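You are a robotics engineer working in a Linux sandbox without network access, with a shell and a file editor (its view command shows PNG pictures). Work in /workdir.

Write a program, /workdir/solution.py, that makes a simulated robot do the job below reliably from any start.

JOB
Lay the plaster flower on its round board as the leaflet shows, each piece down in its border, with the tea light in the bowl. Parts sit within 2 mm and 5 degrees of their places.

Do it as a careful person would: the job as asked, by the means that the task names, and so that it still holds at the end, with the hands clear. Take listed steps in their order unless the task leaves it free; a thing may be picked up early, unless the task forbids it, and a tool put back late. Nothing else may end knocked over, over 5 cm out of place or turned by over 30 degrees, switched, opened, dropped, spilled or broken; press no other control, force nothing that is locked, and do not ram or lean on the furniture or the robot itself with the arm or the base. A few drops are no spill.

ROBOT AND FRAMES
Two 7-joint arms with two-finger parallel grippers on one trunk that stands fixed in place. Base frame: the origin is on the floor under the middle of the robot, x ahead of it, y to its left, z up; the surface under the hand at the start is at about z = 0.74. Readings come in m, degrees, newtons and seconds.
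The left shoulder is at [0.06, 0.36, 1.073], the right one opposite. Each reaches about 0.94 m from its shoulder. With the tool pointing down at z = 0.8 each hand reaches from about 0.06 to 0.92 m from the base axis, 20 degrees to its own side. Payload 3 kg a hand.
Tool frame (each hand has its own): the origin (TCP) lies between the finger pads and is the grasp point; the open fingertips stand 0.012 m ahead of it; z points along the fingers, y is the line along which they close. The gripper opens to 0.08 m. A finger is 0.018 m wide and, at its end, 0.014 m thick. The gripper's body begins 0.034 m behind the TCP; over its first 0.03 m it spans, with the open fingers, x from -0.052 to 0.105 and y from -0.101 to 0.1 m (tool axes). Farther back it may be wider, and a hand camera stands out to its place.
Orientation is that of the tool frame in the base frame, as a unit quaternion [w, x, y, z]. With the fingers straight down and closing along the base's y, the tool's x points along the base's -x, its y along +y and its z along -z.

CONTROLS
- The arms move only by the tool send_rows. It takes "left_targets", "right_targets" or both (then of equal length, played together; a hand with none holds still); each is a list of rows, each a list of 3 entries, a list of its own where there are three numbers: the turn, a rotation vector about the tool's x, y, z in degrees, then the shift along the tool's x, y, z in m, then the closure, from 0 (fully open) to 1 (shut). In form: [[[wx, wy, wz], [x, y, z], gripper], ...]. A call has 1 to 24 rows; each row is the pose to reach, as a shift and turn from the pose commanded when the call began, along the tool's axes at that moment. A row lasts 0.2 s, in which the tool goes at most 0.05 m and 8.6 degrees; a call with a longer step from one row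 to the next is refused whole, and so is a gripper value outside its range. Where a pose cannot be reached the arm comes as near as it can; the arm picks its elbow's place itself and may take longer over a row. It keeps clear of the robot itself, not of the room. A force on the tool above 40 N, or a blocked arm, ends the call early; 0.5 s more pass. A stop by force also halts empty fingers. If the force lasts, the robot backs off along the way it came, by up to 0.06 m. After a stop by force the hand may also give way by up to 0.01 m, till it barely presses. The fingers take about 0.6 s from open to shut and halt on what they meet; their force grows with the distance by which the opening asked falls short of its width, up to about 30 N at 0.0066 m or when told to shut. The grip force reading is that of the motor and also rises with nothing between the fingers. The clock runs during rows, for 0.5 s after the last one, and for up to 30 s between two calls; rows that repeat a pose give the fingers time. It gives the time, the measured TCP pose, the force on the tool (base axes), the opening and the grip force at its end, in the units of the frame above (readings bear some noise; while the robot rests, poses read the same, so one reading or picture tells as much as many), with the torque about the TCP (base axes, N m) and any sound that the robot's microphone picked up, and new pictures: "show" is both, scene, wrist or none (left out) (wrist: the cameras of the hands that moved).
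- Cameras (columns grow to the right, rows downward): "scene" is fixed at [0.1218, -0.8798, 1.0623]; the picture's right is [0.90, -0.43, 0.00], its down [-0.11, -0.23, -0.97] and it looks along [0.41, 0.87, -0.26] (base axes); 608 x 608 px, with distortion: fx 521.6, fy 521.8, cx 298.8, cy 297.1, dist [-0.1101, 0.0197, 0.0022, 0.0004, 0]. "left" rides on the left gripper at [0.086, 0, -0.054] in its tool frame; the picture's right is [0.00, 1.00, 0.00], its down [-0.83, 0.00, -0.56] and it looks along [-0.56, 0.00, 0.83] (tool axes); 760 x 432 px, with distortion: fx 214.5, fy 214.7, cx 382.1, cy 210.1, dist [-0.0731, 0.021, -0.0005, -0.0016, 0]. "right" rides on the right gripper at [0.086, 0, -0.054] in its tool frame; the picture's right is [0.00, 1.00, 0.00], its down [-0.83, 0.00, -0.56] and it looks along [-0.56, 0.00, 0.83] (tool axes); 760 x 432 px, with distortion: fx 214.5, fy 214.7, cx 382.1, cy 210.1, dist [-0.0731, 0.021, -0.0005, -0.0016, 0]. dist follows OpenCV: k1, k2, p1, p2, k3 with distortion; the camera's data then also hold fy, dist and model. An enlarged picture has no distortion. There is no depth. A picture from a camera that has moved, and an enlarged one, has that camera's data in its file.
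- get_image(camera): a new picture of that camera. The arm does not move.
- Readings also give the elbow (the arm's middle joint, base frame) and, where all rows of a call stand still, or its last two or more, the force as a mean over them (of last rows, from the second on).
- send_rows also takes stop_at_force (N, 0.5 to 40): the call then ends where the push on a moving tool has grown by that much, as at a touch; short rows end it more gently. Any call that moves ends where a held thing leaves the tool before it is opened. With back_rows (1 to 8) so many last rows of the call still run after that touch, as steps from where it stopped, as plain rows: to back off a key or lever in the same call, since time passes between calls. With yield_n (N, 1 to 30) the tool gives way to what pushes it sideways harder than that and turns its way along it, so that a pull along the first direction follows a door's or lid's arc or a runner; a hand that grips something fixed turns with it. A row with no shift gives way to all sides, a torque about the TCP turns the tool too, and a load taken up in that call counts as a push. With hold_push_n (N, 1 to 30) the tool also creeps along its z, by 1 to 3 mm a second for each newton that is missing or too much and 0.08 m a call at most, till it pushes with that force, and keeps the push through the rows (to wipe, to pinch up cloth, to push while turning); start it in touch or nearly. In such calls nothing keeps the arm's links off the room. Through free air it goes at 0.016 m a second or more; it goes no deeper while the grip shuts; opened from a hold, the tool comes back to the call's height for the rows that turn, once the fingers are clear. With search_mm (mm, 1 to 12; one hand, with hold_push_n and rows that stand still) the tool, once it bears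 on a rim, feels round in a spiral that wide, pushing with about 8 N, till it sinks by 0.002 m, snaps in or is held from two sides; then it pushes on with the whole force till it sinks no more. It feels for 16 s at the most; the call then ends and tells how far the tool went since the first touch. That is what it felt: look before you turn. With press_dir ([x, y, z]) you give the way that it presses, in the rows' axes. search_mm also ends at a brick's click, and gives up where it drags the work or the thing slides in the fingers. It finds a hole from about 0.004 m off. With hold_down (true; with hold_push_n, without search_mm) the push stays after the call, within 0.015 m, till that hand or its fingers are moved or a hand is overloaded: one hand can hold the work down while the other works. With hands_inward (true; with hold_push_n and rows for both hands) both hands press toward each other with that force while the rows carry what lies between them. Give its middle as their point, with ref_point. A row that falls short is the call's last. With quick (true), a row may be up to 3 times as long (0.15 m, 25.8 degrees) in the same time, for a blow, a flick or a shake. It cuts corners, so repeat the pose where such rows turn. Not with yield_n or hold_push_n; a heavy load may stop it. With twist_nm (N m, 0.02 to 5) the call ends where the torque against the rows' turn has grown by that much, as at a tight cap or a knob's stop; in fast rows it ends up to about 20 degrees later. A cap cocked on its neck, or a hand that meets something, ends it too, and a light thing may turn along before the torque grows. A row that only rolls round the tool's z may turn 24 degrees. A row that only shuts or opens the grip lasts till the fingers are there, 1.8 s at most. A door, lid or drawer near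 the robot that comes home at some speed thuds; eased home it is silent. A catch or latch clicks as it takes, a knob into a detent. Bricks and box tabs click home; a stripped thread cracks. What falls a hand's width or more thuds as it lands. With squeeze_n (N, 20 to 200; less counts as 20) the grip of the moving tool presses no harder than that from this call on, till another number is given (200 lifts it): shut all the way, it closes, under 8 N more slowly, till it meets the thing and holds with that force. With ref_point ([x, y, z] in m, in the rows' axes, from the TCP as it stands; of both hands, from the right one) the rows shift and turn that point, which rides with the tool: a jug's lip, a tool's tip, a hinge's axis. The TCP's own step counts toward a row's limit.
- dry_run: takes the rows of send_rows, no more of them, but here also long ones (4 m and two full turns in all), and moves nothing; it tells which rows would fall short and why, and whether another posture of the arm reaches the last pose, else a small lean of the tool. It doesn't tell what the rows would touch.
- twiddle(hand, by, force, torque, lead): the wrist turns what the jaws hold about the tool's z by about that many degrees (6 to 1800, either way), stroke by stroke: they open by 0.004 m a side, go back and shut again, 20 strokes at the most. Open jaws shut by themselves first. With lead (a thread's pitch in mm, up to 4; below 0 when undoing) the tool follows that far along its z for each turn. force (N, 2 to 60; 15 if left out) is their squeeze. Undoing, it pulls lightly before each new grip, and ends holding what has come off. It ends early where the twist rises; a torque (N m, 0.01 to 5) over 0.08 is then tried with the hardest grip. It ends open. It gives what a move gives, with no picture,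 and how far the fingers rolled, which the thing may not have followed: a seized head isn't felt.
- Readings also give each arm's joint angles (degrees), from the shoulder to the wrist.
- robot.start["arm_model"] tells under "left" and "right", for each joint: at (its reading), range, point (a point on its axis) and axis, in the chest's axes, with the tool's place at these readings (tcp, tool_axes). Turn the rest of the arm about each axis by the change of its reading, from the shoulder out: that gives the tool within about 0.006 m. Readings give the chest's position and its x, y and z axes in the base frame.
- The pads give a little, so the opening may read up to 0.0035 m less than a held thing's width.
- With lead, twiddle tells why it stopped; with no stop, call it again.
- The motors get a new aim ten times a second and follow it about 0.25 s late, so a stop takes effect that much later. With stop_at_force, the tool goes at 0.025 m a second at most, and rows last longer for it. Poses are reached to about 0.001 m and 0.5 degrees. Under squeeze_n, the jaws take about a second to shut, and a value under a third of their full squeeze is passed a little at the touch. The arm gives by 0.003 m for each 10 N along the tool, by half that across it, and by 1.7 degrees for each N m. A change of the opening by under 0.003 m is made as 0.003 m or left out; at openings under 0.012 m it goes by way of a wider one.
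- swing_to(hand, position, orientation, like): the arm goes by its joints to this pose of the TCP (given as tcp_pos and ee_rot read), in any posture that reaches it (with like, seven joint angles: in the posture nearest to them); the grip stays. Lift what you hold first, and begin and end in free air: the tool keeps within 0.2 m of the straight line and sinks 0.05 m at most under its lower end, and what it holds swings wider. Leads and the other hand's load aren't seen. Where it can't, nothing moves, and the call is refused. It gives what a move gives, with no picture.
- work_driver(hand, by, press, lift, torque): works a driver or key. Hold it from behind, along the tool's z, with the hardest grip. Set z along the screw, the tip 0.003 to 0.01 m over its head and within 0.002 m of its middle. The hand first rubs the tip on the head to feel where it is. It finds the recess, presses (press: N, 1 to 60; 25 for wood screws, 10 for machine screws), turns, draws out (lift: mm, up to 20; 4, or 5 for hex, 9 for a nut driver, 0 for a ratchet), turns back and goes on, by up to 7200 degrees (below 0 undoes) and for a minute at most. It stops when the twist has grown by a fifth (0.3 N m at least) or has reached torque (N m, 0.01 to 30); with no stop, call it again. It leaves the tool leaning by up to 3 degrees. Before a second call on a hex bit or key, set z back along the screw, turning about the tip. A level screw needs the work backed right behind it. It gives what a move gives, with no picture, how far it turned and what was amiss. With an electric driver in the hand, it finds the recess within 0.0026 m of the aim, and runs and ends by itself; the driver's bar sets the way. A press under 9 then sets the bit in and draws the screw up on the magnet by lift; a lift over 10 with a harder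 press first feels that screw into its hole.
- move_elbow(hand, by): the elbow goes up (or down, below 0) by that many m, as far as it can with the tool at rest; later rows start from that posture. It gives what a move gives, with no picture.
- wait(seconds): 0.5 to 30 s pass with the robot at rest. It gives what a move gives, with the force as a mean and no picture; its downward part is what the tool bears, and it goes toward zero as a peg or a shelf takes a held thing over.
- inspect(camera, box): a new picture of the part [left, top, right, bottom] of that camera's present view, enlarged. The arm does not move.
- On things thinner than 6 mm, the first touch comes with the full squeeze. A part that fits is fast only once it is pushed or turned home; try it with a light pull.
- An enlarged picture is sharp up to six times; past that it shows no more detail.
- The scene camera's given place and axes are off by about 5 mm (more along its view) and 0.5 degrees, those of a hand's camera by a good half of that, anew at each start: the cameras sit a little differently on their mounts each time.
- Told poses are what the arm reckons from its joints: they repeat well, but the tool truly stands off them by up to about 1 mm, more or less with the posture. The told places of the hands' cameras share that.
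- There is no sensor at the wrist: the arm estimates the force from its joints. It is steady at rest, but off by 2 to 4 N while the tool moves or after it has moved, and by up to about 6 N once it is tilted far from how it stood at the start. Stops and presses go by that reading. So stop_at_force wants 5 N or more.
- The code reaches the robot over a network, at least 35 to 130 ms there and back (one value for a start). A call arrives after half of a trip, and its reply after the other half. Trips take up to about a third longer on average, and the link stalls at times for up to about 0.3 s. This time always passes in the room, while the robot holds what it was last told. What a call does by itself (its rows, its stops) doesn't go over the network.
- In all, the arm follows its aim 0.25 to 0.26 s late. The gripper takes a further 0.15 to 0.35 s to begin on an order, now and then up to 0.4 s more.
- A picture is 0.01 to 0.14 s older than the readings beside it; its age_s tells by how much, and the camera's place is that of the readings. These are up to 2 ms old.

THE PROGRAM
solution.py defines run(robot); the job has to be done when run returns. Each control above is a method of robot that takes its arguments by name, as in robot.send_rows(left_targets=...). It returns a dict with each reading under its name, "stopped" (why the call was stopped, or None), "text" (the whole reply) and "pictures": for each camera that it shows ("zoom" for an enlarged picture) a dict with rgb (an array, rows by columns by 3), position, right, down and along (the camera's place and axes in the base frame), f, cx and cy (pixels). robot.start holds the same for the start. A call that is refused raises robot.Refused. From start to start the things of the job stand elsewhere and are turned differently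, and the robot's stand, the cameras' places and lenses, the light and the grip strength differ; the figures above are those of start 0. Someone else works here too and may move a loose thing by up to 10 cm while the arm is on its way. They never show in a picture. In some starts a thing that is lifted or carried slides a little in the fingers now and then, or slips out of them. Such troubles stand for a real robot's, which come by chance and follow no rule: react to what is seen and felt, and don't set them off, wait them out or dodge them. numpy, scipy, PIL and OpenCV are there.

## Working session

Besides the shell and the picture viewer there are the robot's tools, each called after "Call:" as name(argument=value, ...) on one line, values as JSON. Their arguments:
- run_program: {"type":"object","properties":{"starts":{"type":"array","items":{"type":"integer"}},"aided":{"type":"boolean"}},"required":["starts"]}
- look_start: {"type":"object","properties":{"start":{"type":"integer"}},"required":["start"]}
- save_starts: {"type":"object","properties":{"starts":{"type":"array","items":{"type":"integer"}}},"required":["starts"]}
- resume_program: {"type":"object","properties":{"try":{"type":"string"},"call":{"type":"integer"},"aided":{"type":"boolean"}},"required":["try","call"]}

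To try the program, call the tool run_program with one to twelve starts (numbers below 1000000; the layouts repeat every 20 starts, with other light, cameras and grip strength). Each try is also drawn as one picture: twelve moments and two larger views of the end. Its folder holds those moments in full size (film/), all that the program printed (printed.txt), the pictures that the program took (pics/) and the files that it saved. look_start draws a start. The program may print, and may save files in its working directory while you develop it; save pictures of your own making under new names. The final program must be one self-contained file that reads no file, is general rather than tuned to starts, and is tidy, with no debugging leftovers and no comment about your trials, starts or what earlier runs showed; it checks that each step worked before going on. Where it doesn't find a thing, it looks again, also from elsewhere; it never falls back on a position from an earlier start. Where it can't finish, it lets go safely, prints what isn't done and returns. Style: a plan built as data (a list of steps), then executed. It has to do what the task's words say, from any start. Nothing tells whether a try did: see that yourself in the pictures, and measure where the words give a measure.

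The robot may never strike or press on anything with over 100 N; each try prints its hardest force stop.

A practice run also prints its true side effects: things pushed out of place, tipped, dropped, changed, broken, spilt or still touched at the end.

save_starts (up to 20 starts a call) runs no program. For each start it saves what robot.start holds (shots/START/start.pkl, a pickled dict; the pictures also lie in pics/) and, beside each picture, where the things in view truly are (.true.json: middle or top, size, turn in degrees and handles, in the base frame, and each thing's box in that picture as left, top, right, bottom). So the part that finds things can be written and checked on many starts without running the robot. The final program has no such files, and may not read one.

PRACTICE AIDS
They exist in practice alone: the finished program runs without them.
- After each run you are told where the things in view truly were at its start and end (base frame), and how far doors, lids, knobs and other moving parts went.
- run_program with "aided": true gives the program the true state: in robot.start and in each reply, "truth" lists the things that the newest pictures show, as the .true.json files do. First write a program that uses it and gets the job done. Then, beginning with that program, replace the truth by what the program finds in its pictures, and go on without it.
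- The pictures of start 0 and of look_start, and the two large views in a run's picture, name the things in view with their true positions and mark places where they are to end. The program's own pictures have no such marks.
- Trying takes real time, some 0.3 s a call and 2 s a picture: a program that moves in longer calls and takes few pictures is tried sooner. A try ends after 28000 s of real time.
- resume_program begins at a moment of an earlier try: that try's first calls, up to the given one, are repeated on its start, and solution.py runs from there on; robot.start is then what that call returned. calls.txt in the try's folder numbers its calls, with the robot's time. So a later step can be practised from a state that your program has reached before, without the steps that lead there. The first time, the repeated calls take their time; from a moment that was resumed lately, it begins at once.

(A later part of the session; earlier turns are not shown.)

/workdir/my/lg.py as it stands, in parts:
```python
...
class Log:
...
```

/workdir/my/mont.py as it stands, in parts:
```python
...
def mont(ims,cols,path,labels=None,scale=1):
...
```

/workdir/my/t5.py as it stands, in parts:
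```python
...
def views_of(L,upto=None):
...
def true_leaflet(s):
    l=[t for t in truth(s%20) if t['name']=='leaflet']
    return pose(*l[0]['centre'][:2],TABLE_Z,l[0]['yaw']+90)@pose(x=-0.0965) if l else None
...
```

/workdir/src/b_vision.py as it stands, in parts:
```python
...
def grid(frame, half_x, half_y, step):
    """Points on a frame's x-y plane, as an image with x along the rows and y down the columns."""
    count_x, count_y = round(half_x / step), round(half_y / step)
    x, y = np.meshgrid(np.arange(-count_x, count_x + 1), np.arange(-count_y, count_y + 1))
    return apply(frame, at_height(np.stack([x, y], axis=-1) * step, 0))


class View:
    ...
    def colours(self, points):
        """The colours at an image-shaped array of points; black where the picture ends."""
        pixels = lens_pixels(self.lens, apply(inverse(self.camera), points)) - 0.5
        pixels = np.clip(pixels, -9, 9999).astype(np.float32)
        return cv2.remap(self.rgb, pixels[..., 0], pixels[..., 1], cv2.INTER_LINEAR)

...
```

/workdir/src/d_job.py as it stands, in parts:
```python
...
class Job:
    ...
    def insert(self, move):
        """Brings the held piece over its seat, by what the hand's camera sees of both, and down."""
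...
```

```bash
cd /workdir && cat src/c_arm.py
```

```text
# ---------------------------------------------------------------- arms

# A hand's frame is its tool frame turned over: z points up the fingers, x away from the camera.
FLIP = np.diag([-1.0, 1.0, -1.0, 1.0])
FULL_OPENING = 0.08
FINGERTIP = 0.012
WRIST_RISE, WRIST_OFFSET, LONGEST_STRETCH = 0.207, 0.088, 0.708
HAND_BULK = np.r_[
    box_points((-0.052, 0, 0.052), (-0.101, -0.05, 0, 0.05, 0.101), (0.034, 0.12)),
    box_points((-0.105, -0.08), (-0.025, 0.025), (0.034,)),
    box_points((-0.13,), (-0.03, 0.03), (0.06, 0.11)),
    np.concatenate([at_height(circle(0.07, 8), z) for z in (0.15, 0.22, 0.3)]),
]
PICTURE_CLEAR_ROWS = 0.62   # the share of a hand camera's picture above the fingers


def fingertips(opening):
    sides = [side * (opening / 2 + depth) for side in (-1, 1) for depth in (0, 0.007, 0.014)]
    return box_points((-0.009, 0, 0.009), sides, (-FINGERTIP,))


def camera_pose(picture):
    axes = np.c_[picture["right"], picture["down"], picture["along"]]
    result = pose(*picture["position"])
    result[:3, :3] = Rotation.from_matrix(axes).as_matrix()
    return result


class Arm:
    """One arm with its gripper and its camera."""

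    def __init__(self, robot, name):
        self.robot, self.name = robot, name
        self.side = 1 if name == "left" else -1
        self.shoulder = (np.array(robot.start["chest position"])
                         + robot.start["arm_model"][name]["point"][1])
        self.closure = 0.0
        self.note(robot.start)
        self.lens = robot.start["pictures"][name]
        self.mount = inverse(self.hand) @ camera_pose(self.lens)
        self.rest = pose(0.38, 0.52 * self.side, 1.04) @ twist(turn=(0, 15, 0))

    def note(self, reply):
        w, x, y, z = reply[self.name + "_ee_rot"]
        tool = pose(*reply[self.name + "_tcp_pos"])
        tool[:3, :3] = Rotation.from_quat([x, y, z, w]).as_matrix()
        self.hand = tool @ FLIP
        self.opening = reply[self.name + "_opening"]

    def holds(self):
        """Whether something keeps the shut fingers apart."""
        return self.opening > 0.012

    # -- what the arm can do

    def polar(self, hand):
        """Radius and bearing from the shoulder, height, and the wrist's roll off its mid range."""
        x, y = hand[:2, 3] - self.shoulder[:2]
        bearing = np.degrees(np.arctan2(y, x))
        roll = wrap(yaw_of(hand) - bearing + 45 * self.side)
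        return np.array([np.hypot(x, y), bearing, hand[2, 3], roll])

    def yaw_for(self, spot, roll):
        """The yaw of a hand that is over a spot with its wrist rolled so."""
        return self.polar(spot)[1] + roll - 45 * self.side

    def strain(self, hand, slack=0.0):
        """A cost that grows toward the arm's limits and is infinite beyond them."""
        radius, _, _, roll = self.polar(hand)
        span = apply(hand, np.array([0, 0, WRIST_RISE])) - self.shoulder
        along = span @ hand[:3, 2]
        stretch = np.hypot(along, np.sqrt(span @ span - along ** 2) - WRIST_OFFSET)
        if stretch > LONGEST_STRETCH + slack or abs(roll) > 152 + 1000 * slack:
            return np.inf
        return (3000 * max(0, stretch - 0.68) ** 2 + 0.04 * max(0, abs(roll) - 115)
                + 15 * max(0, 0.3 - radius) + 6 * max(0, -self.side * hand[1, 3] - 0.1))

    def between(self, start, goal, shares):
        """Poses on the way from one to another, round the shoulder and within the wrist's range."""
        first, last = self.polar(start), self.polar(goal)
        leans = [turn_of(pose(yaw=-yaw_of(hand)) @ hand) for hand in (start, goal)]
        poses = []
        for share in shares:
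            radius, bearing, z, roll = first + share * (last - first)
            x, y = self.shoulder[:2] + circle(radius, 1, bearing)[0]
            lean = twist(turn=leans[0] + share * (leans[1] - leans[0]))
            poses.append(pose(x, y, z, roll + bearing - 45 * self.side) @ lean)
        return poses

    def rows(self, poses):
        rows, before = [], np.zeros(3)
        for hand in poses:
            change = FLIP @ inverse(self.hand) @ hand @ FLIP
            turn = turn_of(change)
            if np.linalg.norm(turn - before) > 180:
                turn *= 1 - 360 / np.linalg.norm(turn)
            rows.append([turn.tolist(), change[:3, 3].tolist(), self.closure])
            before = turn
        return rows

    def can_follow(self, goals):
        """Whether the robot's own dry run gets through these poses."""
        poses = []
        for start, goal in zip([self.hand] + goals, goals):
            count = 3 if apart(start, goal) > 0.01 or abs(yaw_of(inverse(start) @ goal)) > 5 else 1
            poses += self.between(start, goal, np.arange(1, count + 1) / count)
        try:
            reply = self.robot.dry_run(**{self.name + "_targets": self.rows(poses)})
        except self.robot.Refused:
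            return False
        return f"{self.name} hand would fall short" not in reply

    # -- moving

    def send(self, poses, **options):
        try:
            reply = self.robot.send_rows(**{self.name + "_targets": self.rows(poses)}, **options)
        except self.robot.Refused as refusal:
            raise Trouble(f"the {self.name} arm refused a move: {refusal}") from refusal
        self.note(reply)
        return reply["stopped"]

    def way(self, start, goal, pace):
        """Poses a row apart that ease from one pose to another."""
        probe = self.between(start, goal, np.linspace(0, 1, 9))
        steps = [inverse(one) @ other for one, other in zip(probe, probe[1:])]
        rows = 8 * max(max(np.linalg.norm(step[:3, 3]) / pace, np.linalg.norm(turn_of(step)) / 7.5)
                       for step in steps)
        speeds = np.r_[0.3, 0.7, np.ones(max(0, int(np.ceil(rows - 2)))), 0.7, 0.3]
        return self.between(start, goal, np.cumsum(speeds) / speeds.sum())

    def move(self, *goals, pace=0.04):
        """Goes through poses in free air and comes to rest at the last."""
        poses = [hand for start, goal in zip((self.hand,) + goals, goals)
                 for hand in self.way(start, goal, pace)]
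        poses += poses[-1:] * 2
        for first in range(0, len(poses), 22):
            stopped = self.send(poses[first:first + 22])
            if stopped:
                raise Trouble(f"the {self.name} arm was stopped: {stopped}")
        miss = inverse(goals[-1]) @ self.hand
        if np.linalg.norm(miss[:3, 3]) > 0.005 or np.linalg.norm(turn_of(miss)) > 3:
            raise Trouble(f"the {self.name} arm fell short")

    def lower(self, goal, pace):
        """Feels its way to a pose just below; returns the height that is left where it touched."""
        count = int(np.ceil(np.linalg.norm(goal[:3, 3] - self.hand[:3, 3]) / pace))
        count = min(max(count, 1), 22)
        self.send(self.between(self.hand, goal, np.arange(1, count + 1) / count) + [goal],
                  stop_at_force=7)
        return self.hand[2, 3] - goal[2, 3]

    def open_to(self, opening):
        """Moves the fingers alone; 0 shuts them on what lies between them."""
        self.closure = float(np.clip(1 - opening / FULL_OPENING, 0, 1))
        self.send([self.hand] * 3)

    # -- looking

    def look(self):
        """The camera's whole view, without the part that the gripper takes up."""
        picture = dict(self.robot.get_image(camera=self.name)["pictures"][self.name])
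        picture["rgb"] = picture["rgb"][:int(PICTURE_CLEAR_ROWS * len(picture["rgb"]))]
        return View(picture, self.hand @ self.mount)

    def look_at(self, middle, radius):
        """An enlarged view of a level disc, or of as much of it as the camera has before it."""
        camera = self.hand @ self.mount
        height, width = self.lens["rgb"].shape[:2]
        rim = apply(middle, at_height(circle(radius, 48), 0))
        pixels = lens_pixels(self.lens, apply(inverse(camera), rim))
        limit = [width, 0.8 * height]
        low, high = np.clip(pixels.min(0), 0, limit), np.clip(pixels.max(0), 0, limit)
        centre = (low + high) / 2
        half = np.maximum((high - low) / 2, [width / 12, height / 12])
        box = np.r_[np.maximum(centre - half, 0), np.minimum(centre + half, [width, height])]
        reply = self.robot.inspect(camera=self.name, box=[int(round(edge)) for edge in box])
        return View(reply["pictures"]["zoom"], camera)

    def look_for(self, kind, guess, reach, least=0.7):
        """The pose of a piece near a guess, or None, and the view in which it was sought."""
        view = self.look_at(guess @ pose(z=kind.shape.height), reach + 0.028)
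        return fit_piece(view, kind, guess, reach, least, self.at_pads), view

    def at_pads(self, points):
        """Which points lie where the finger pads hide them."""
        x, y, z = abs(apply(inverse(self.hand), points)).T
        return (x < 0.009) & (abs(y - self.opening / 2) < 0.002) & (z < FINGERTIP)

    def calibrate(self, sightings, board):
        """Corrects the camera's mount by views of the board from several sides.

        Returns the board's pose, or None if the views don't agree.
        """
        def unpack(x):
            return (self.mount @ twist(x[:3] / 1000, x[3:6]),
                    levelled(board @ pose(x[6] / 1000, x[7] / 1000, 0, x[8]), BOARD_Z))

        def misfits(x):
            mount, plate = unpack(x)
            return np.concatenate([ray_misfit(hand @ mount, plate, dots, rays)
                                   for hand, dots, rays in sightings])

        x = least_squares(lambda x: np.r_[misfits(x) / 0.003, x[:6] / [3, 3, 3, 0.4, 0.4, 0.4]],
                          np.zeros(9)).x
        if np.sqrt(np.mean(misfits(x) ** 2)) > 0.004:
            return None
        self.mount, board = unpack(x)
        return board
```

```bash
cd /workdir && cat src/d_job.py
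```

```text
# ---------------------------------------------------------------- the job

CARRY_Z = 0.785         # the underside of a carried piece passes over all that lies on the board
FINGER_GAP = 0.006      # between an open finger and its piece
ENTRY_GAP = 0.004       # between a piece and its border at the last look
TRIES_PER_PIECE = 6


@dataclass(eq=False)
class Piece:
    kind: Kind
    pose: np.ndarray


@dataclass(eq=False)
class Move:
    """One way to carry a piece: to its place, or else to a spot where it is taken anew."""
    cost: float
    arm: Arm
    piece: Piece
    grip: np.ndarray        # the hand's pose in the piece's frame
    width: float            # of the piece between the fingers
    target: np.ndarray      # the piece's pose at the end
    place: Place = None


@dataclass
class Step:
    name: str
    action: object
    tries: int
    done: object = None     # the test of its effect; None if one untroubled action is all it takes


def grips(shape, for_seat):
    """Ways to hold a shape, as cost, hand pose and width.

    To go into its seat, a piece is held across its width and by its upper part. Leaning the hand
    gains reach; a lean below zero lowers the camera and so flattens its view.
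    """
    if for_seat:
        leans, heights = (0, 8, -8, 15, 22), [shape.tip_height]
    else:
        leans, heights = (0, 10, -10, 20, 30), [shape.height - 0.011, shape.height - 0.006]
    yaws = range(0, 360, 30 if not shape.period else 180 if for_seat else 90)
    for yaw, lean, height in product(yaws, leans, heights):
        endways = bool(shape.period) and yaw % 180 != 0
        length = shape.outline[:, 0]
        x = (length.min() + length.max()) / 2 if endways else shape.widest_at
        z = height + FINGERTIP * np.cos(np.radians(lean)) + 0.009 * np.sin(np.radians(abs(lean)))
        cost = max(0.12 * lean, -0.2 * lean) + endways + 400 * (height - heights[0])
        grip = pose(x, 0, z, yaw) @ twist((0.004 * np.sin(np.radians(lean)), 0, 0), (0, lean, 0))
        yield cost, grip, np.ptp(shape.outline[:, 0 if endways else 1])


def hovering(piece, grip):
    """The hand's pose when it holds a piece straight over a pose, at the height for carrying."""
    return raised(piece @ grip, max(CARRY_Z - piece[2, 3], 0.028))


class Job:
    """What is known of the table, and the actions that change it."""

    def __init__(self, robot):
        self.arms = [Arm(robot, "left"), Arm(robot, "right")]
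        self.board = None
        self.leaflet = None
        self.tubs = []          # where something tall stands
        self.loose = []
        self.laid = {}          # each filled place, with its piece's pose in the board's frame
        self.known_table = []   # points that are surely on the table
        self.last_seen = None   # where a piece went missing
        self.holding = None     # the move whose piece is in a hand

    # -- the room that there is

    def lying(self):
        return self.loose + [Piece(place.kind, self.board @ at) for place, at in self.laid.items()]

    def headroom(self, points, but=None, margin=0.001):
        """How far the lowest of some points is over what lies beneath it."""
        floor = np.full(len(points), TABLE_Z)
        over_board = np.linalg.norm(points[:, :2] - self.board[:2, 3], axis=1) < BOARD_RADIUS + margin
        floor[over_board] = BOARD_Z + BORDER_HEIGHT
        middle = points[:, :2].mean(0)
        for piece in self.lying():
            if piece is not but and np.linalg.norm(piece.pose[:2, 3] - middle) < 0.18:
                shape = piece.kind.shape
                top = apply(piece.pose, at_height(shape.outline, shape.height))[:, 2].max()
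                over = outside(shape.outline, apply(inverse(levelled(piece.pose, 0)), points)) < margin
                floor[over] = np.maximum(floor[over], top)
        return (points[:, 2] - floor).min()

    def off_leaflet(self, points):
        x, y, z = np.moveaxis(apply(inverse(self.leaflet), points), -1, 0)
        lean = np.radians(LEAFLET_LEAN)
        return np.maximum.reduce([abs(y) - LEAFLET_WIDTH / 2, z * np.sin(lean) - x * np.cos(lean),
                                  x - LEAFLET_DEPTH, z - LEAFLET_HEIGHT])

    def leeway(self, hand):
        """How far a hand is from the leaflet and the plaster tub."""
        points = apply(hand, HAND_BULK)
        gaps = [np.maximum(np.linalg.norm(points[:, :2] - tub, axis=1) - 0.06,
                           points[:, 2] - TABLE_Z - 0.14).min() for tub in self.tubs]
        if self.leaflet is not None:
            gaps.append(self.off_leaflet(points).min())
        return min(gaps, default=1.0)

    def effort(self, arm, hand, width, piece=None, slack=0.0):
        """The cost of taking or leaving a piece with the hand there; infinite if it can't be."""
        cost = arm.strain(hand, slack)
        if cost == np.inf:
            return cost
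        leeway = self.leeway(hand)
        if (leeway < 0.012 - slack
                or self.headroom(apply(hand, HAND_BULK), piece, 0.03) < 0.006 - slack
                or self.headroom(apply(hand, fingertips(width + FINGER_GAP)), piece) < 0.001 - slack / 2):
            return np.inf
        cramped = self.headroom(apply(hand, fingertips(width + 2 * FINGER_GAP)), piece, 0.002) < 0.001
        return cost + 50 * max(0, 0.04 - leeway) + 2 * cramped

    def route(self, arm, start, goal):
        """Poses to go through, the goal last, that keep off all tall things; None if none do."""
        least = min(0.012, self.leeway(start) - 0.001)
        middle = arm.between(start, goal, [0.5])[0]
        backs = [[]] + [[pose(x=-back) @ middle] for back in (0.05, 0.1)]
        backs += [[pose(x=-back) @ start, pose(x=-back) @ goal] for back in (0.05, 0.1, 0.15)]
        for stops in backs:
            legs = zip([start] + stops, stops + [goal])
            if all(self.leeway(hand) > least for one, other in legs
                   for hand in arm.between(one, other, np.linspace(0, 1, 25))):
                return stops + [goal]
        return None

    def travel(self, arm, goal, pace=0.04):
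        stops = self.route(arm, arm.hand, goal)
        if stops is None:
            raise Trouble(f"no free way for the {arm.name} hand")
        arm.move(*stops, pace=pace)

    def rise(self, arm, z=CARRY_Z + 0.02):
        if z - arm.hand[2, 3] > 0.002:
            arm.move(raised(arm.hand, z - arm.hand[2, 3]), pace=0.015)

    def park(self, arm):
        if np.linalg.norm(arm.hand[:3, 3] - arm.rest[:3, 3]) > 0.01:
            self.rise(arm)
            self.travel(arm, arm.rest)

    def make_room_for(self, arm):
        for other in self.arms:
            if other is not arm:
                self.park(other)

    # -- looking round

    def facing(self, arm, spot, back, z, turn=0):
        """A hand pose that stands back from a spot and has it before the camera."""
        hand = pose(*spot[:2, 3], z, arm.polar(spot)[1] + turn) @ pose(x=-back)
        radius, bearing = arm.polar(hand)[:2]
        hand[:2, 3] += circle(np.clip(radius, 0.33, 0.72) - radius, 1, bearing)[0]
        return hand

    def viewpoints(self, near=None):
        """Moves the free hands from one viewpoint to the next and yields the arm that looks."""
        arms = [arm for arm in self.arms if self.holding is None or arm is not self.holding.arm]
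        posts = []
        if near is not None:
            arms.sort(key=lambda arm: arm.polar(near)[0] * 0.5 + apart(arm.hand, near))
            posts.append((arms[0], self.facing(arms[0], near, 0.03, 0.98)))
        for x, y, z, lean in ((0.38, 0.52, 1.04, 15), (0.58, 0.36, 1.06, 0), (0.4, 0.12, 1.04, 15),
                              (0.68, 0.5, 1.06, 0), (0.55, 0.1, 1.06, 0), (0.5, 0.62, 0.98, 0)):
            posts += [(arm, pose(x, y * arm.side, z) @ twist(turn=(0, lean, 0))) for arm in arms
                      if self.holding is None or y > 0.3]
        for arm, post in posts:
            try:
                if arm.side * post[1, 3] < 0.3:
                    self.make_room_for(arm)
                self.rise(arm)
                self.travel(arm, post)
            except Trouble as trouble:
                print(f"a viewpoint is left out: {trouble}")
                continue
            yield arm

    def sight_board(self, arm):
        """Seeks the board anew from where an arm is; returns what fit_board does."""
        rough = spot_board(arm.look(), pose(0.55, 0, BOARD_Z), 0.6)
        found = None if rough is None else search_board(arm.look_at(rough, 0.165), rough)
        if found and self.board is not None:
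            # The pattern repeats every third of a turn: keep the places' names as they were.
            turn = yaw_of(found[0]) - yaw_of(self.board)
            back = pose(yaw=wrap(turn, 120) - turn)
            found = (found[0] @ back, apply(inverse(back), found[1]), found[2])
        return found

    def find_board(self):
        for arm in self.viewpoints(self.board):
            found = self.sight_board(arm)
            if found:
                self.board = levelled(found[0], BOARD_Z)
                return
        raise Trouble("the board isn't to be seen")

    def see_board(self, arm):
        """The board's pose as an arm's camera has it now, with its dots and their sight lines."""
        found = fit_board(arm.look_at(self.board, 0.152), self.board)
        if not found or apart(found[0], self.board) > 0.004 or abs(yaw_of(inverse(self.board) @ found[0])) > 1.5:
            found = self.sight_board(arm)
        if found:
            self.board = levelled(found[0], BOARD_Z)
        return found

    def calibrate(self, arm):
        self.make_room_for(arm)
        sightings = []
        for turn in (55, -20, -95):
            self.travel(arm, self.facing(arm, self.board, 0.05, 0.91, turn * arm.side))
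            found = self.see_board(arm)
            if not found:
                self.find_board()
                raise Trouble("the board isn't where it was")
            sightings.append((arm.hand, *found[1:]))
        board = arm.calibrate(sightings, self.board)
        if board is None:
            raise Trouble(f"the {arm.name} camera's views of the board disagree")
        self.board = board

    def find_leaflet(self):
        views = []
        for arm in self.viewpoints():
            views.append(arm.look())
            if len(views) >= 4:
                self.leaflet = find_leaflet(views, self.board)
                if self.leaflet is not None:
                    return
        raise Trouble("the leaflet isn't to be seen")

    def missing(self, kind):
        wanted = sum(place.kind is kind for place in PLACES)
        return wanted - sum(piece.kind is kind for piece in self.lying())

    def behind_leaflet(self, view, spot):
        sight = np.linspace(view.camera[:3, 3], spot[:3, 3], 120)
        return self.off_leaflet(sight).min() < 0

    def rested(self, found, view):
        """A measured pose, put flat on the table where it plainly lies there."""
        steep = view.camera[2, 3] - found[2, 3] > 0.9 * view.distance(found)
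        flat = abs(found[2, 3] - TABLE_Z) < 0.002 + 0.008 * view.distance(found)
        return view.onto(found, TABLE_Z) if flat and tilt_of(found) < (9 if steep else 4) else found

    def scan(self, arm):
        """Adds the pieces that show from where an arm is and aren't known yet."""
        view = arm.look()
        self.tubs += [tub[:2, 3] for tub in spot_tubs(view)
                      if not self.behind_leaflet(view, tub) and apart(tub, self.board) > 0.35]
        for kind in filter(self.missing, KINDS):
            known = [piece.pose for piece in self.lying() if piece.kind is kind]
            for spot in sorted(spot_pieces(view, kind, known), key=view.distance):
                if not self.missing(kind) or view.distance(spot) > 0.62 or self.behind_leaflet(view, spot):
                    continue
                found, close_view = arm.look_for(kind, spot, 0.028)
                if found is not None and all(np.linalg.norm(found[:3, 3] - at[:3, 3]) > 0.012 for at in known):
                    known.append(found)
                    self.loose.append(Piece(kind, self.rested(found, close_view)))
                    self.known_table.append(found[:2, 3])

    def find_pieces(self, kinds):
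        """Looks round until no piece of these kinds is missing, or there is no viewpoint left."""
        if any(map(self.missing, kinds)):
            for arm in self.viewpoints(self.last_seen):
                self.scan(arm)
                if not any(map(self.missing, kinds)):
                    break

    # -- choosing a move

    def seat(self, place, board):
        return board @ (self.laid.get(place.within, pose())) @ place.seat

    def moves(self, piece, targets, place=None):
        """All ways to carry a piece to one of some poses, the easiest first."""
        found = []
        for arm, (cost, grip, width) in product(self.arms, grips(piece.kind.shape, place is not None)):
            cost += self.effort(arm, piece.pose @ grip, width, piece)
            if cost == np.inf:
                continue
            start = arm.polar(piece.pose @ grip)[3]
            for target in targets:
                total = (cost + self.effort(arm, target @ grip, width, piece)
                         + abs(arm.polar(target @ grip)[3] - start) / 120 + abs(start) / 400)
                if total < np.inf:
                    found.append(Move(total, arm, piece, grip, width, target, place))
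        return sorted(found, key=lambda move: move.cost)

    def direct_moves(self, piece, place):
        seat = self.seat(place, self.board)
        turns = range(0, 360, piece.kind.shape.period or 45)
        return self.moves(piece, [levelled(seat @ pose(yaw=turn), seat[2, 3]) for turn in turns], place)

    def free_spots(self):
        """Bare spots on the table, those nearest to the front of the board first."""
        table = np.r_[self.known_table, self.board[:2, 3] + circle(BOARD_RADIUS, 12)]
        hull = cv2.convexHull(table.astype(np.float32))[:, 0]
        spots = grid(levelled(self.board, TABLE_Z), 0.42, 0.42, 0.03).reshape(-1, 3)
        free = (outside(hull, spots) < 0.01) & (self.off_leaflet(spots) > 0.1)
        free &= np.linalg.norm(spots[:, :2] - self.board[:2, 3], axis=1) > BOARD_RADIUS + 0.055
        for piece in self.loose:
            free &= np.linalg.norm(spots[:, :2] - piece.pose[:2, 3], axis=1) > 0.08
        front = self.board[:2, 3] - [0.1, 0]
        return sorted(spots[free], key=lambda spot: np.linalg.norm(spot[:2] - front))

    def relay_moves(self, piece, place):
        """Moves to a spot on the table from which the piece can go on to its place."""
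        found = []
        yaws = yaw_of(self.seat(place, self.board)) + np.array([0, 60, -60, 120, -120, 180])
        for spot, yaw in product(self.free_spots()[:16:2], yaws):
            target = pose(*spot, yaw)
            moves = self.moves(piece, [target])[:2]
            onward = self.direct_moves(Piece(piece.kind, target), place) if moves else []
            for move in moves if onward else []:
                move.cost += onward[0].cost + 2 * apart(target, piece.pose)
                found.append(move)
            if len(found) >= 16:
                break
        return sorted(found, key=lambda move: move.cost)

    def feasible(self, move):
        arm, grip = move.arm, move.grip
        over_piece, over_target = hovering(move.piece.pose, grip), hovering(move.target, grip)
        there = self.route(arm, arm.hand, over_piece)
        back = self.route(arm, over_piece, over_target)
        if there is None or back is None:
            return False
        self.make_room_for(arm)
        return arm.can_follow(there + [move.piece.pose @ grip, over_piece] + back + [move.target @ grip])

    def choose(self, pieces, places):
        """The next move: pieces and places are paired so that all of them are easy."""
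        options = [[self.direct_moves(piece, place) for place in places] for piece in pieces]
        costs = np.array([[moves[0].cost if moves else 20 for moves in row] for row in options])
        pairs = sorted(zip(*linear_sum_assignment(costs)), key=lambda pair: costs[pair])
        for row, column in pairs:
            for move in options[row][column][:8]:
                if self.feasible(move):
                    return move
        for row, column in pairs:
            for move in self.relay_moves(pieces[row], places[column]):
                if self.feasible(move):
                    return move
        for piece in pieces:
            self.forget(piece.pose, 0.01)
        raise Trouble(f"no hand can get at the {pieces[0].kind.name}")

    # -- handling a piece

    def forget(self, spot, reach):
        """Counts the loose pieces about a spot as missing, so that they are sought anew."""
        self.loose = [piece for piece in self.loose if apart(piece.pose, spot) > reach]
        self.last_seen = spot

    def take(self, move):
        arm, piece = move.arm, move.piece
        arm.closure = float(max(0, 1 - (move.width + 2 * FINGER_GAP) / FULL_OPENING))
        self.travel(arm, hovering(piece.pose, move.grip))
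        found, view = arm.look_for(piece.kind, piece.pose, 0.012)
        if found is None:
            self.forget(piece.pose, 0.12)
            raise Trouble(f"the {piece.kind.name} isn't where it was")
        change = inverse(piece.pose) @ self.rested(found, view)
        piece.pose = piece.pose @ change
        if np.linalg.norm(change[:3, 3]) > 0.008 or np.linalg.norm(turn_of(change)) > 8:
            raise Trouble(f"the {piece.kind.name} lies otherwise than it did")
        arm.move(piece.pose @ pose(z=0.016) @ move.grip, pace=0.015)
        if arm.lower(piece.pose @ move.grip, 0.003) > 0.002:
            self.forget(piece.pose, 0.17)
            raise Trouble(f"the fingers met something beside the {piece.kind.name}")
        self.loose.remove(piece)
        self.holding = move
        arm.open_to(0)
        if not -0.005 < arm.opening - move.width < 0.003:
            self.release()
            raise Trouble(f"the fingers didn't close on the {piece.kind.name} as they should")
        arm.move(hovering(piece.pose, move.grip), pace=0.012)

    def release(self):
        move, self.holding = self.holding, None
        self.last_seen = move.arm.hand
        move.arm.open_to(max(move.width, move.arm.opening) + 1.5 * FINGER_GAP)

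    def see_held(self):
        """Measures how the piece sits between the fingers."""
        move, arm = self.holding, self.holding.arm
        found, _ = arm.look_for(move.piece.kind, arm.hand @ inverse(move.grip), 0.008)
        if found is None or not arm.holds():
            raise Trouble(f"the {move.piece.kind.name} doesn't show between the fingers")
        move.grip = inverse(found) @ arm.hand

    def insert(self, move):
        """Brings the held piece over its seat, by what the hand's camera sees of both, and down."""
        arm, shape = move.arm, move.piece.kind.shape
        spin = pose(yaw=yaw_of(inverse(self.seat(move.place, self.board)) @ move.target))
        entry = shape.sinks + ENTRY_GAP
        for _ in range(7):
            found = self.see_board(arm)
            if not found:
                self.rise(arm)
                self.find_board()
                self.make_room_for(arm)
                self.travel(arm, hovering(self.seat(move.place, self.board) @ spin, move.grip), 0.03)
                continue
            self.see_held()
            move.target = self.seat(move.place, found[0]) @ spin
            goal = move.target @ move.grip
            off = inverse(move.target) @ arm.hand @ inverse(move.grip)
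            if self.effort(arm, goal, move.width, slack=0.004) == np.inf or tilt_of(goal) > 28:
                raise Trouble(f"the {move.piece.kind.name} can't go in as it is held")
            if np.linalg.norm(off[:2, 3]) > 0.006 or abs(yaw_of(off)) > 8:
                self.rise(arm)
                self.travel(arm, hovering(move.target, move.grip), 0.03)
            elif off[2, 3] > entry + 0.003 or np.linalg.norm(off[:2, 3]) > 0.001 or abs(yaw_of(off)) > 1.5:
                arm.move(raised(goal, entry), pace=0.008)
            else:
                arm.move(raised(goal, shape.sinks + 0.002), pace=0.008)
                if arm.lower(goal, 0.0012) < 0.002:
                    return
                print(f"the {move.piece.kind.name} met its border; aiming anew")
                arm.move(raised(goal, entry), pace=0.008)
        raise Trouble(f"the {move.piece.kind.name} won't go in")

    def set_down(self):
        """Lowers the held piece until it touches, and lets it go."""
        arm = self.holding.arm
        underside = (arm.hand @ inverse(self.holding.grip))[2, 3]
        arm.lower(raised(arm.hand, TABLE_Z - 0.001 - underside), 0.004)
        self.release()
        self.rise(arm)

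    def carry_aside(self):
        """Carries the held piece over the handiest bare spot of the table."""
        move, arm = self.holding, self.holding.arm
        roll = arm.polar(arm.hand)[3]
        upright = levelled(move.grip, max(move.grip[2, 3], FINGERTIP + 0.004))
        options = []
        for spot, share, grip in product(self.free_spots(), (1, 0.5, 0), (move.grip, upright)):
            yaw = arm.yaw_for(pose(*spot), share * roll) - yaw_of(grip)
            hand = pose(*spot, yaw) @ grip
            cost = self.effort(arm, hand, move.width) + 5 * apart(hand, arm.hand) - 0.1 * share
            options.append((cost + 2 * (grip is upright), hovering(pose(*spot, yaw), grip)))
        cost, hand = min(options, key=lambda option: option[0], default=(np.inf, None))
        if cost == np.inf:
            raise Trouble(f"there is no bare spot for the {move.piece.kind.name}")
        self.rise(arm, hand[2, 3])
        self.travel(arm, hand, 0.03)

    def sits(self, arm, place, board):
        """The pose of the piece that shows at a place, or None, and whether it is down in it."""
        shape, seat = place.kind.shape, self.seat(place, board)
        found, _ = arm.look_for(place.kind, seat, 0.006, least=0.6)
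        if found is None:
            return None, False
        off = inverse(seat) @ found
        turn = abs(wrap(yaw_of(off), shape.period)) if shape.period else 0
        return found, (np.linalg.norm(off[:2, 3]) < 0.0018 and abs(off[2, 3]) < 0.002
                       and tilt_of(off) < 3.5 and turn < 4.5)

    def check(self, arm, place):
        """Looks whether the piece just let go is down in its place, and notes it."""
        sighting = self.see_board(arm)
        if not sighting:
            self.find_board()
            raise Trouble("the board isn't where it was")
        found, seated = self.sits(arm, place, sighting[0])
        if not seated:
            self.rise(arm, CARRY_Z + 0.07)
            raise Trouble(f"the {place.kind.name} isn't down in its place")
        self.laid[place] = levelled(inverse(sighting[0]) @ found, self.seat(place, pose())[2, 3])

    def lay_one(self, places):
        """Makes one move toward filling the open ones among some places."""
        places = [place for place in places if place not in self.laid]
        kind = places[0].kind
        self.find_pieces([kind])
        pieces = [piece for piece in self.loose if piece.kind is kind]
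        if not pieces:
            raise Trouble(f"no {kind.name} is to be seen")
        in_the_way = [piece for piece in pieces if apart(piece.pose, self.board) < BOARD_RADIUS + 0.02]
        move = self.choose(in_the_way or pieces, places)
        self.take(move)
        self.travel(move.arm, hovering(move.target, move.grip), 0.03)
        if move.place is None:
            self.set_down()
            return
        self.insert(move)
        self.release()
        self.rise(move.arm, move.arm.hand[2, 3] + 0.03)
        self.check(move.arm, move.place)

    def review(self):
        """Looks over the whole flower; a place that looks right from no viewpoint is open again."""
        doubtful = list(self.laid)
        for arm in self.viewpoints(self.board):
            sighting = self.see_board(arm)
            if sighting:
                doubtful = [place for place in doubtful if not self.sits(arm, place, sighting[0])[1]]
            if not doubtful:
                return
        for place in doubtful:
            print(f"a {place.kind.name} is out of its place")
            del self.laid[place]
        self.last_seen = self.board

    def recover(self):
        """Gets both hands empty and up again."""
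        if self.holding:
            arm = self.holding.arm
            arm.open_to(0)
            if arm.holds():
                try:
                    self.carry_aside()
                except Trouble as trouble:
                    print(f"putting it down here: {trouble}")
                self.set_down()
            else:
                self.release()
            self.rise(arm, CARRY_Z + 0.07)
        for arm in self.arms:
            self.rise(arm)

    def withdraw(self):
        for arm in self.arms:
            self.park(arm)

    # -- carrying out the plan

    def steps(self):
        """The whole job as data. The second round of laying mends what the review finds."""
        laying = [Step(name, partial(self.lay_one, places), TRIES_PER_PIECE * len(places) + 4,
                       partial(self.filled, places)) for name, places in PLAN]
        return [
            Step("find the board", self.find_board, 2),
            Step("find the leaflet", self.find_leaflet, 2),
            *[Step(f"calibrate the {arm.name} camera", partial(self.calibrate, arm), 3) for arm in self.arms],
            Step("find the pieces", partial(self.find_pieces, KINDS), 2),
            *laying,
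            Step("look over the flower", self.review, 2),
            *laying,
            Step("take the hands clear", self.withdraw, 3),
        ]

    def filled(self, places):
        return all(place in self.laid for place in places)

    def carry_out(self, step):
        """Repeats a step's action until it has had its effect; returns whether it has."""
        if step.done and step.done():
            return True
        for _ in range(step.tries):
            try:
                self.recover()
                step.action()
            except Trouble as trouble:
                print(f"trying again: {trouble}")
                continue
            if step.done is None or step.done():
                print(f"done: {step.name}")
                return True
        return False


def run(robot):
    job = Job(robot)
    *work, withdrawal = job.steps()
    failed = next((step for step in work if not job.carry_out(step)), None)
    undone = [name for name, places in PLAN if not job.filled(places)]
    if failed and failed.name not in undone:
        undone.insert(0, failed.name)
    if not job.carry_out(withdrawal):
        undone.append(withdrawal.name)
    print("not done: " + "; ".join(undone) if undone else "the flower is laid")
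```

```bash
cd /workdir && cat src/z_dev.py build.sh my/t5.py my/plan.py my/lg.py my/truth.py; ls; ls runs* 2>/dev/null | head
```

```text
# ================= development harness =================
import pickle as _pickle, time as _time, traceback as _tb
np.set_printoptions(precision=2, suppress=True, linewidth=200)
def _d(T): return 'None' if T is None else f"{T[:3,3]*1000} yaw {yaw_of(T):.2f} tilt {tilt_of(T):.2f}"
_LOG = []; _N = [0, 0.0]
import builtins as _b
_F = open('dev.txt', 'w')
def _p(*a): _b.print(*a, file=_F, flush=True)
def print(*a):
    _p(*a)
    if not str(a[0]).startswith('done'): _b.print(f'#{_N[0]}', *a)
class _Spy:
    def __init__(s, robot): s._r = robot; s.start = robot.start; s.Refused = robot.Refused
    def __getattr__(s, name):
        def call(**kw):
            _N[0] += 1
            try: r = getattr(s._r, name)(**kw)
            except s._r.Refused as e:
                _p('   REFUSED', name, e); raise
            _N[1] = r.get('time', _N[1])
            e = {k: v for k, v in r.items() if k not in ('pictures', 'truth')}
            e['pictures'] = {c: {**{k: v for k, v in p.items() if k != 'rgb'}, 'jpg': cv2.imencode('.jpg', p['rgb'][..., ::-1], [1, 97, cv2.IMWRITE_JPEG_SAMPLING_FACTOR, cv2.IMWRITE_JPEG_SAMPLING_FACTOR_444])[1]} for c, p in r.get('pictures', {}).items()}
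            _LOG.append((_N[0], name, kw, e))
            if name == 'dry_run' and ('short' in r['text'] or _N[0] < 60): _p(f'   #{_N[0]} dry:', r['text'][:230])
            if r.get('stopped'): _p(f'   #{_N[0]} t={_N[1]} STOPPED', r['stopped'])
            for k in r:
                if 'sound' in k or 'heard' in k or 'short' in k and name != 'dry_run': _p(f'   #{_N[0]}', k, r[k])
            return r
        return call
def _wrap(cls, name, say):
    f = getattr(cls, name)
    def g(self, *a, **k):
        out = f(self, *a, **k); _p(f'   #{_N[0]} t={_N[1]} {name}:', say(self, out, *a, **k)); return out
    setattr(cls, name, g)
def _last(arm, key):
    for _, n, kw, e in reversed(_LOG):
        if arm.name + key in e: return e[arm.name + key]
_fp = fit_piece
def fit_piece(view, kind, guess, reach, least, covered):
    out = _fp(view, kind, guess, reach, least, covered); _LOG.append((_N[0], 'fit_piece', dict(camera=view.camera, kind=kind.name, guess=guess, reach=reach, least=least, hand=covered.__self__.hand, opening=covered.__self__.opening), dict(out=out))); return out
_fb = fit_board
def fit_board(view, guess):
    out = _fb(view, guess); _LOG.append((_N[0], 'fit_board', dict(camera=view.camera, guess=guess), dict(out=out))); return out
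_wrap(Job, 'see_board', lambda s, o, arm: f"{_d(o[0])} n={len(o[1])}" if o else 'None')
_wrap(Job, 'find_leaflet', lambda s, o: _d(s.leaflet))
_wrap(Job, 'scan', lambda s, o, arm: f"{arm.name} {len(s.loose)} loose, tubs {np.array(s.tubs).round(2).tolist()}")
_wrap(Arm, 'look_for', lambda s, o, kind, *a, **k: f"{kind.name} {_d(o[0])}")
_wrap(Arm, 'calibrate', lambda s, o, *a: f"{s.name} mount {s.mount[:3,3]*1000} board {_d(o)}")
_wrap(Arm, 'lower', lambda s, o, *a: f"left {o*1000:.2f} mm force {_last(s,'_ft_force')} joints {_last(s,'_joint angles')}")
_wrap(Arm, 'open_to', lambda s, o, w: f"{w*1000:.1f} -> {s.opening*1000:.1f} force {_last(s,'_gripper_force')}")
_wrap(Job, 'choose', lambda s, m, *a: f"{m.arm.name} {m.piece.kind.name} cost {m.cost:.2f} {'direct' if m.place else 'RELAY'} from {_d(m.piece.pose)} to {_d(m.target)} grip {_d(m.grip)}")
_wrap(Job, 'see_held', lambda s, o: f"grip {s.holding.grip[:3,3]*1000} {turn_of(pose(yaw=-yaw_of(s.holding.grip))@s.holding.grip)[:2]} yaw {yaw_of(s.holding.grip):.2f}" + (f" off {_d(inverse(s.holding.target)@s.holding.arm.hand@inverse(s.holding.grip))}"))
def _chk(s, o, arm, place, board):
    return 'CHECK ' + place.kind.name + f' {o[1]} ' + ('None' if o[0] is None else _d(inverse(s.seat(place, board)) @ o[0]))
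_wrap(Job, 'sits', _chk)
_run = run
def run(robot):
    try: _run(_Spy(robot))
    finally: _pickle.dump((_LOG, {k: v for k, v in robot.start.items() if k != 'truth'}), open('log.pkl', 'wb')); _p('cpu', _time.process_time())
#!/bin/bash
cd /workdir/src; cat a_head.py b_vision.py c_arm.py d_job.py > ../solution.py
[ "$1" = final ] || cat z_dev.py >> ../solution.py
python3 -m py_compile ../solution.py && rm -rf ../__pycache__
import sys,glob,os; sys.path.insert(0,'/workdir/my')
from lg import *
import lg
from truth import truth
def views_of(L,upto=None):
    class R: pass
    r=R(); r.start=L.start; arms={n:Arm(r,n) for n in('left','right')}; V=[]; board=None
    for k,name,kw,e in L.log:
        if name=='fit_board':
            if board is None and e['out']: board=levelled(e['out'][0],BOARD_Z); V=[]
            elif board is not None and len(V)>=4: break
        if name=='send_rows':
            for a in arms.values(): a.note(e)
        if name=='get_image':
            a=arms[kw['camera']]; p=L.pic(k); full=p['rgb']; p['rgb']=p['rgb'][:int(PICTURE_CLEAR_ROWS*len(full))]; v=View(p,a.hand@a.mount); v.full=full; V.append(v)
    return V,board
def true_leaflet(s):
    l=[t for t in truth(s%20) if t['name']=='leaflet']
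    return pose(*l[0]['centre'][:2],TABLE_Z,l[0]['yaw']+90)@pose(x=-0.0965) if l else None
if __name__=='__main__':
  ims=[];lab=[]
  for d in sorted(glob.glob('/workdir/runs/00[4-9]_*'))+sorted(glob.glob('/workdir/runs/0[1-9]*')):
    if not os.path.exists(d+'/log.pkl'): continue
    run=os.path.basename(d); s=int(run.split('start')[1]); L=Log(run); V,board=views_of(L)
    T=lg.find_leaflet(V,board); G=true_leaflet(s)
    print(run,len(V),desc(T),'err',desc(inverse(G)@T) if G is not None and T is not None else '')
    if s in(24,27,23):
        for v in V[:4]:
            im=v.full.copy()
            P=apply(T,np.array([[0,-0.21,0],[0,0.21,0],[0.153,0.21,0.265],[0.153,-0.21,0.265]])); P=np.concatenate([np.linspace(P[i],P[(i+1)%4],30) for i in range(4)])
            for x,y in lens_pixels(v.lens,apply(inverse(v.camera),P)):
                if abs(x)<2000 and abs(y)<2000: cv2.circle(im,(int(x),int(y)),2,(0,255,0),-1)
            ims.append(im); lab.append(run)
  mont(ims,4,'/workdir/my/m.png',lab,0.62)
import sys,time,re,glob; sys.path.insert(0,'/workdir/my')
from lg import *
from truth import truth,start
def layout(s):
    """all true start poses of a layout from the saved starts and the runs"""
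    T=truth(s); out=[]
    for t in T:
        n=t['name'].replace('plaster ','')
        if n in KN:
            P=pose(*t['centre'][:2],TABLE_Z,t['yaw'])
            if 'petal' in n: P=P@pose(x=0.0052)
            out.append(Piece(KN[n],P))
    b=[t for t in T if t['name']=='flower board'][0]; l=[t for t in T if t['name']=='leaflet']
    board=pose(*b['centre'][:2],BOARD_Z,b['yaw']+90)
    leaf=pose(*l[0]['centre'][:2],TABLE_Z,l[0]['yaw']+90)@pose(x=-0.0965) if l else {7:pose(0.887,-0.111,0.74,0),3:pose(0.75,0.07,0.74,0)}[s]
    return out,board,leaf
class R:
    Refused=ValueError
def sim(s,verbose=False):
    r=R(); r.start=start(s); J=Job(r); J.loose,J.board,J.leaflet=layout(s)
    J.known_table=[p.pose[:2,3] for p in J.loose]; J.tubs=[J.board[:2,3]+[0.4,0.55]]
    for a in J.arms: a.hand=a.rest; a.can_follow=lambda g:True
    J.make_room_for=lambda a:None
    txt=[]; n=len(J.loose); t0=time.time()
    for name,places in PLAN:
        for _ in range(8):
            op=[p for p in places if p not in J.laid]; pcs=[p for p in J.loose if p.kind is places[0].kind]
            if not op or not pcs: break
            try: m=J.choose(pcs,op)
            except Trouble as t: txt.append('FAIL '+str(t)); break
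            lean=turn_of(pose(yaw=-yaw_of(m.grip))@m.grip)[1]
            if m.cost>1.5 or not m.place or abs(lean)>1:
                txt.append(f"{m.arm.name[0]}:{m.piece.kind.name.split()[0]}{'' if m.place else '-RELAY'} c{m.cost:.1f} lean{lean:.0f} w{m.width*1000:.0f} lw{J.leeway(m.target@m.grip)*1000:.0f}")
            m.arm.hand=hovering(m.target,m.grip)
            for a in J.arms:
                if a is not m.arm: a.hand=a.rest
            if m.place: J.loose.remove(m.piece); J.laid[m.place]=inverse(J.board)@m.target
            else: m.piece.pose=m.target
    print(s,n,f'{time.time()-t0:.0f}s',' | '.join(txt),flush=True)
if __name__=='__main__':
    for s in (map(int,sys.argv[1:]) if len(sys.argv)>1 else range(20)): sim(s)
import pickle, numpy as np, cv2, sys
sys.path.insert(0,'/workdir/my')
for f in ('a_head','b_vision','c_arm','d_job'): exec(open(f'/workdir/src/{f}.py').read())
from mont import mont
np.set_printoptions(precision=2, suppress=True, linewidth=200)
def desc(T): return 'None' if T is None else f"{T[:3,3]*1000} yaw {yaw_of(T):.2f} tilt {tilt_of(T):.2f}"
class Log:
    def __init__(s, run):
        s.log, s.start = pickle.load(open(f'/workdir/runs/{run}/log.pkl','rb'))
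    def pic(s, n):
        for k,name,kw,e in s.log:
            if k==n and e.get('pictures'):
                p=dict(list(e['pictures'].values())[0]); p['rgb']=cv2.imdecode(p['jpg'],1)[...,::-1].copy(); return p
    def fits(s, what='fit_piece'):
        return [(k,kw,e['out']) for k,name,kw,e in s.log if name==what]
    def view(s,n):
        for k,name,kw,e in s.log:
            if k==n and name.startswith('fit_'): return View(s.pic(n),kw['camera'])
    def reply(s,n):
        for k,name,kw,e in s.log:
            if k==n and not name.startswith('fit_'): return name,kw,e
KN={k.name:k for k in KINDS}
def draw(view, kind, T, rgb=None, col=(0,255,0)):
    im = (view.rgb*255).astype(np.uint8).copy() if rgb is None else rgb
    pts = apply(T, at_height(kind.shape.mark, kind.shape.height))
    px = lens_pixels(view.lens, apply(inverse(view.camera), pts))-0.5
    for x,y in px: cv2.circle(im,(int(round(x)),int(round(y))),1,col,-1)
    return im
def pads(kw):
    class A: pass
    a=A(); a.hand=kw.get('hand',pose()); a.opening=kw.get('opening',0.08)
    return lambda pts: Arm.at_pads(a,pts)
def refit(L,k,kw): return fit_piece(View(L.pic(k),kw['camera']),KN[kw['kind']],kw['guess'],kw['reach'],kw['least'],pads(kw))
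import json,pickle,numpy as np
def truth(s):
    T={}
    for c in ('scene','left','right'):
        for t in json.load(open(f'/workdir/shots/{s}/pics/000_{c}.true.json'))['things']: T[(t['name'],tuple(t['centre']))]=t
    return list(T.values())
def start(s): return pickle.load(open(f'/workdir/shots/{s}/start.pkl','rb'))
build.sh
my
pics
runs
shots
solution.py
src
src_v1
start0
002_start0
003_start0
004_start0
005_start21
005_start22
005_start23
006_start24
006_start26
006_start27
006_start29
```

```bash
cd /workdir && sed -i 's/leans, heights = (0, 10, -10, 20, 30), \[/leans, heights = (0, 10, -10, 20, -20, 30), [/' src/d_job.py && python3 my/plan.py 17 7 && python3 my/t5.py
```

```text
17 14 4s l:pink-RELAY c3.2 lean0 w62 lw175 | r:green-RELAY c5.7 lean-20 w29 lw257 | l:yellow c2.0 lean0 w29 lw48
7 14 2s r:pink c2.5 lean8 w38 lw56 | r:orange c2.1 lean15 w38 lw49 | r:green c2.9 lean15 w29 lw33 | l:yellow-RELAY c9.8 lean-10 w46 lw267 | r:yellow c5.0 lean22 w29 lw40 | r:tea c4.1 lean22 w38 lw132
004_start0 4 [749.3   35.27 740.  ] yaw -2.00 tilt 0.00 err [ 1.02 -6.74  0.  ] yaw 1.00 tilt 0.00
005_start21 4 [635.77  51.22 740.  ] yaw -6.00 tilt 0.00 err [-1.92 -5.53  0.  ] yaw 2.00 tilt 0.00
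005_start22 4 [630.95  23.3  740.  ] yaw 0.00 tilt 0.00 err [-3.34 13.04  0.  ] yaw -1.00 tilt 0.00
005_start23 4 [768.73 118.89 740.  ] yaw -2.00 tilt 0.00 err 
006_start24 4 [638.31  60.96 740.  ] yaw -4.00 tilt 0.00 err [-1.15 34.9   0.  ] yaw -1.00 tilt 0.00
006_start26 4 [ 685.09 -159.9   740.  ] yaw 10.00 tilt 0.00 err [ -1.32 -35.63   0.  ] yaw 2.00 tilt 0.00
006_start27 4 [ 887.29 -111.22  740.  ] yaw 0.00 tilt 0.00 err 
006_start29 4 [ 672.33 -250.    740.  ] yaw 8.00 tilt 0.00 err [ 0.71 -3.35  0.  ] yaw 1.00 tilt 0.00
006_start36 4 [818.71 -10.4  740.  ] yaw 4.00 tilt 0.00 err [-1.41 -9.29  0.  ] yaw 1.00 tilt 0.00
006_start37 4 [841.68  47.58 740.  ] yaw 6.00 tilt 0.00 err [5.79 1.07 0.  ] yaw 0.00 tilt 0.00
```

View /workdir/my/m.png

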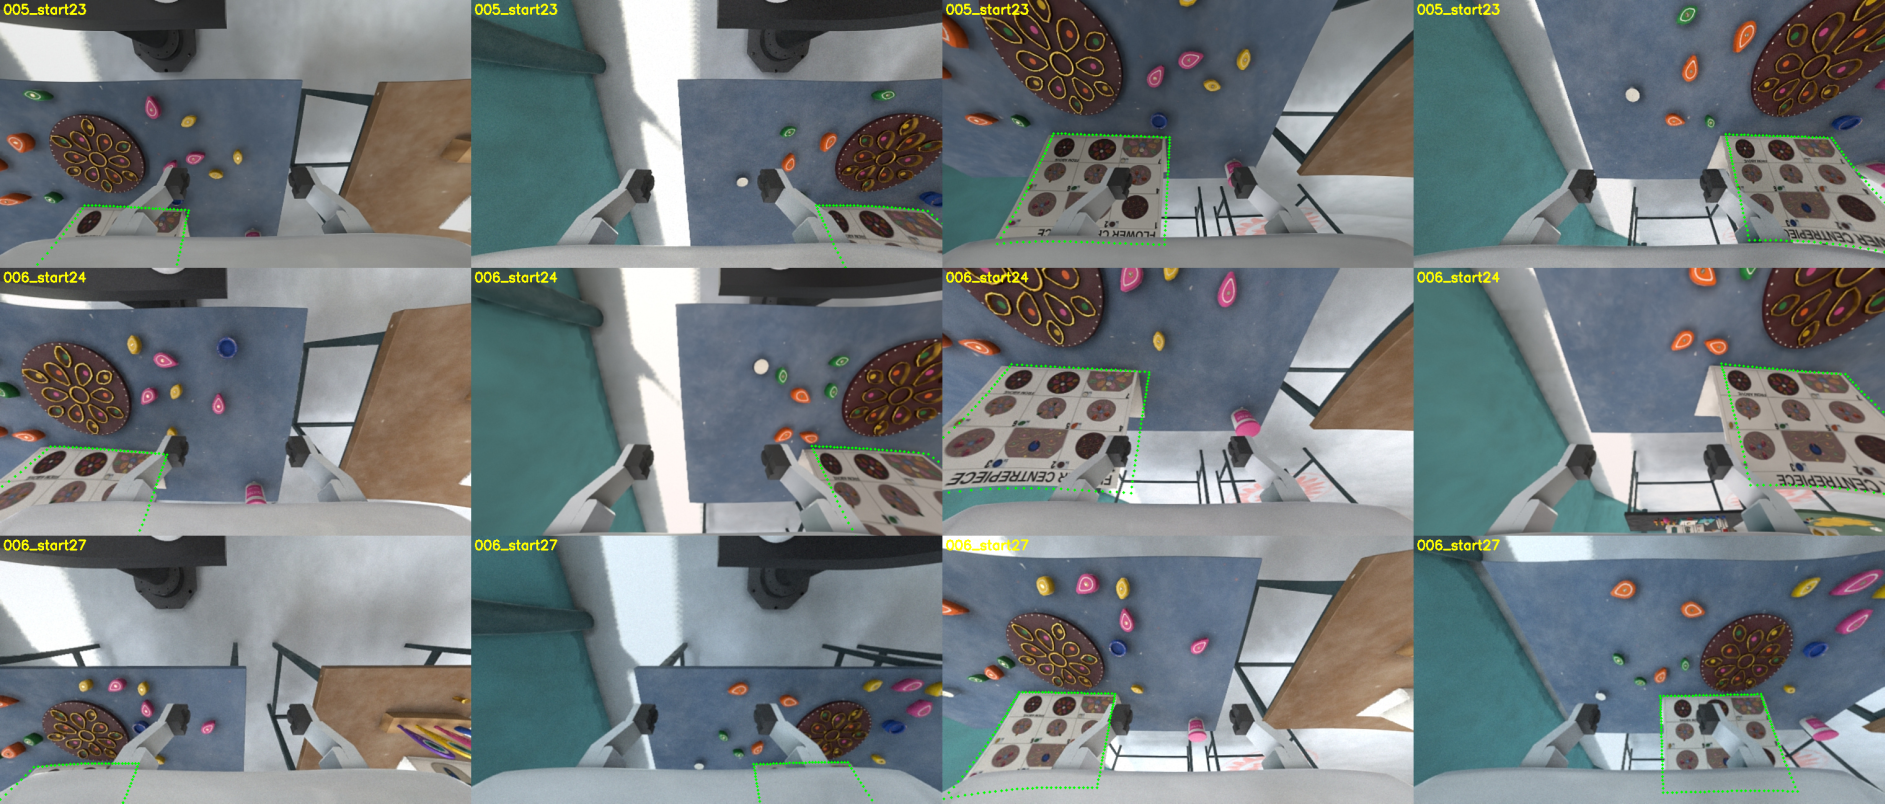

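```bash
cd /workdir && cat > my/t6.py <<'E'
import sys; sys.path.insert(0,'/workdir/my')
from t5 import *
ims=[];lab=[]
for run in ('006_start24','006_start26'):
    s=int(run.split('start')[1]); L=Log(run); V,board=views_of(L); G=true_leaflet(s)
    pts=grid(G,0.08,0.33,0.003)
    for v in V:
        c=v.colours(pts); red=c[...,0]
        rise = np.roll(red, -2, axis=1) / (np.roll(red, 2, axis=1) + 1e-3)
        e=np.clip((rise - 1.15) / 0.5, 0, 1) * (np.roll(red, 3, axis=1) > 0.02)
        im=np.concatenate([c,np.repeat(e[...,None],3,2)],1); im[[40,180],:]=[0,1,0]
        ims.append(cv2.resize((im*255).astype(np.uint8),None,fx=2,fy=2,interpolation=0)); lab.append(run[4:])
mont(ims,8,'/workdir/my/m.png',lab,1)
E
python3 my/t6.py
```

```text
(no output)
```

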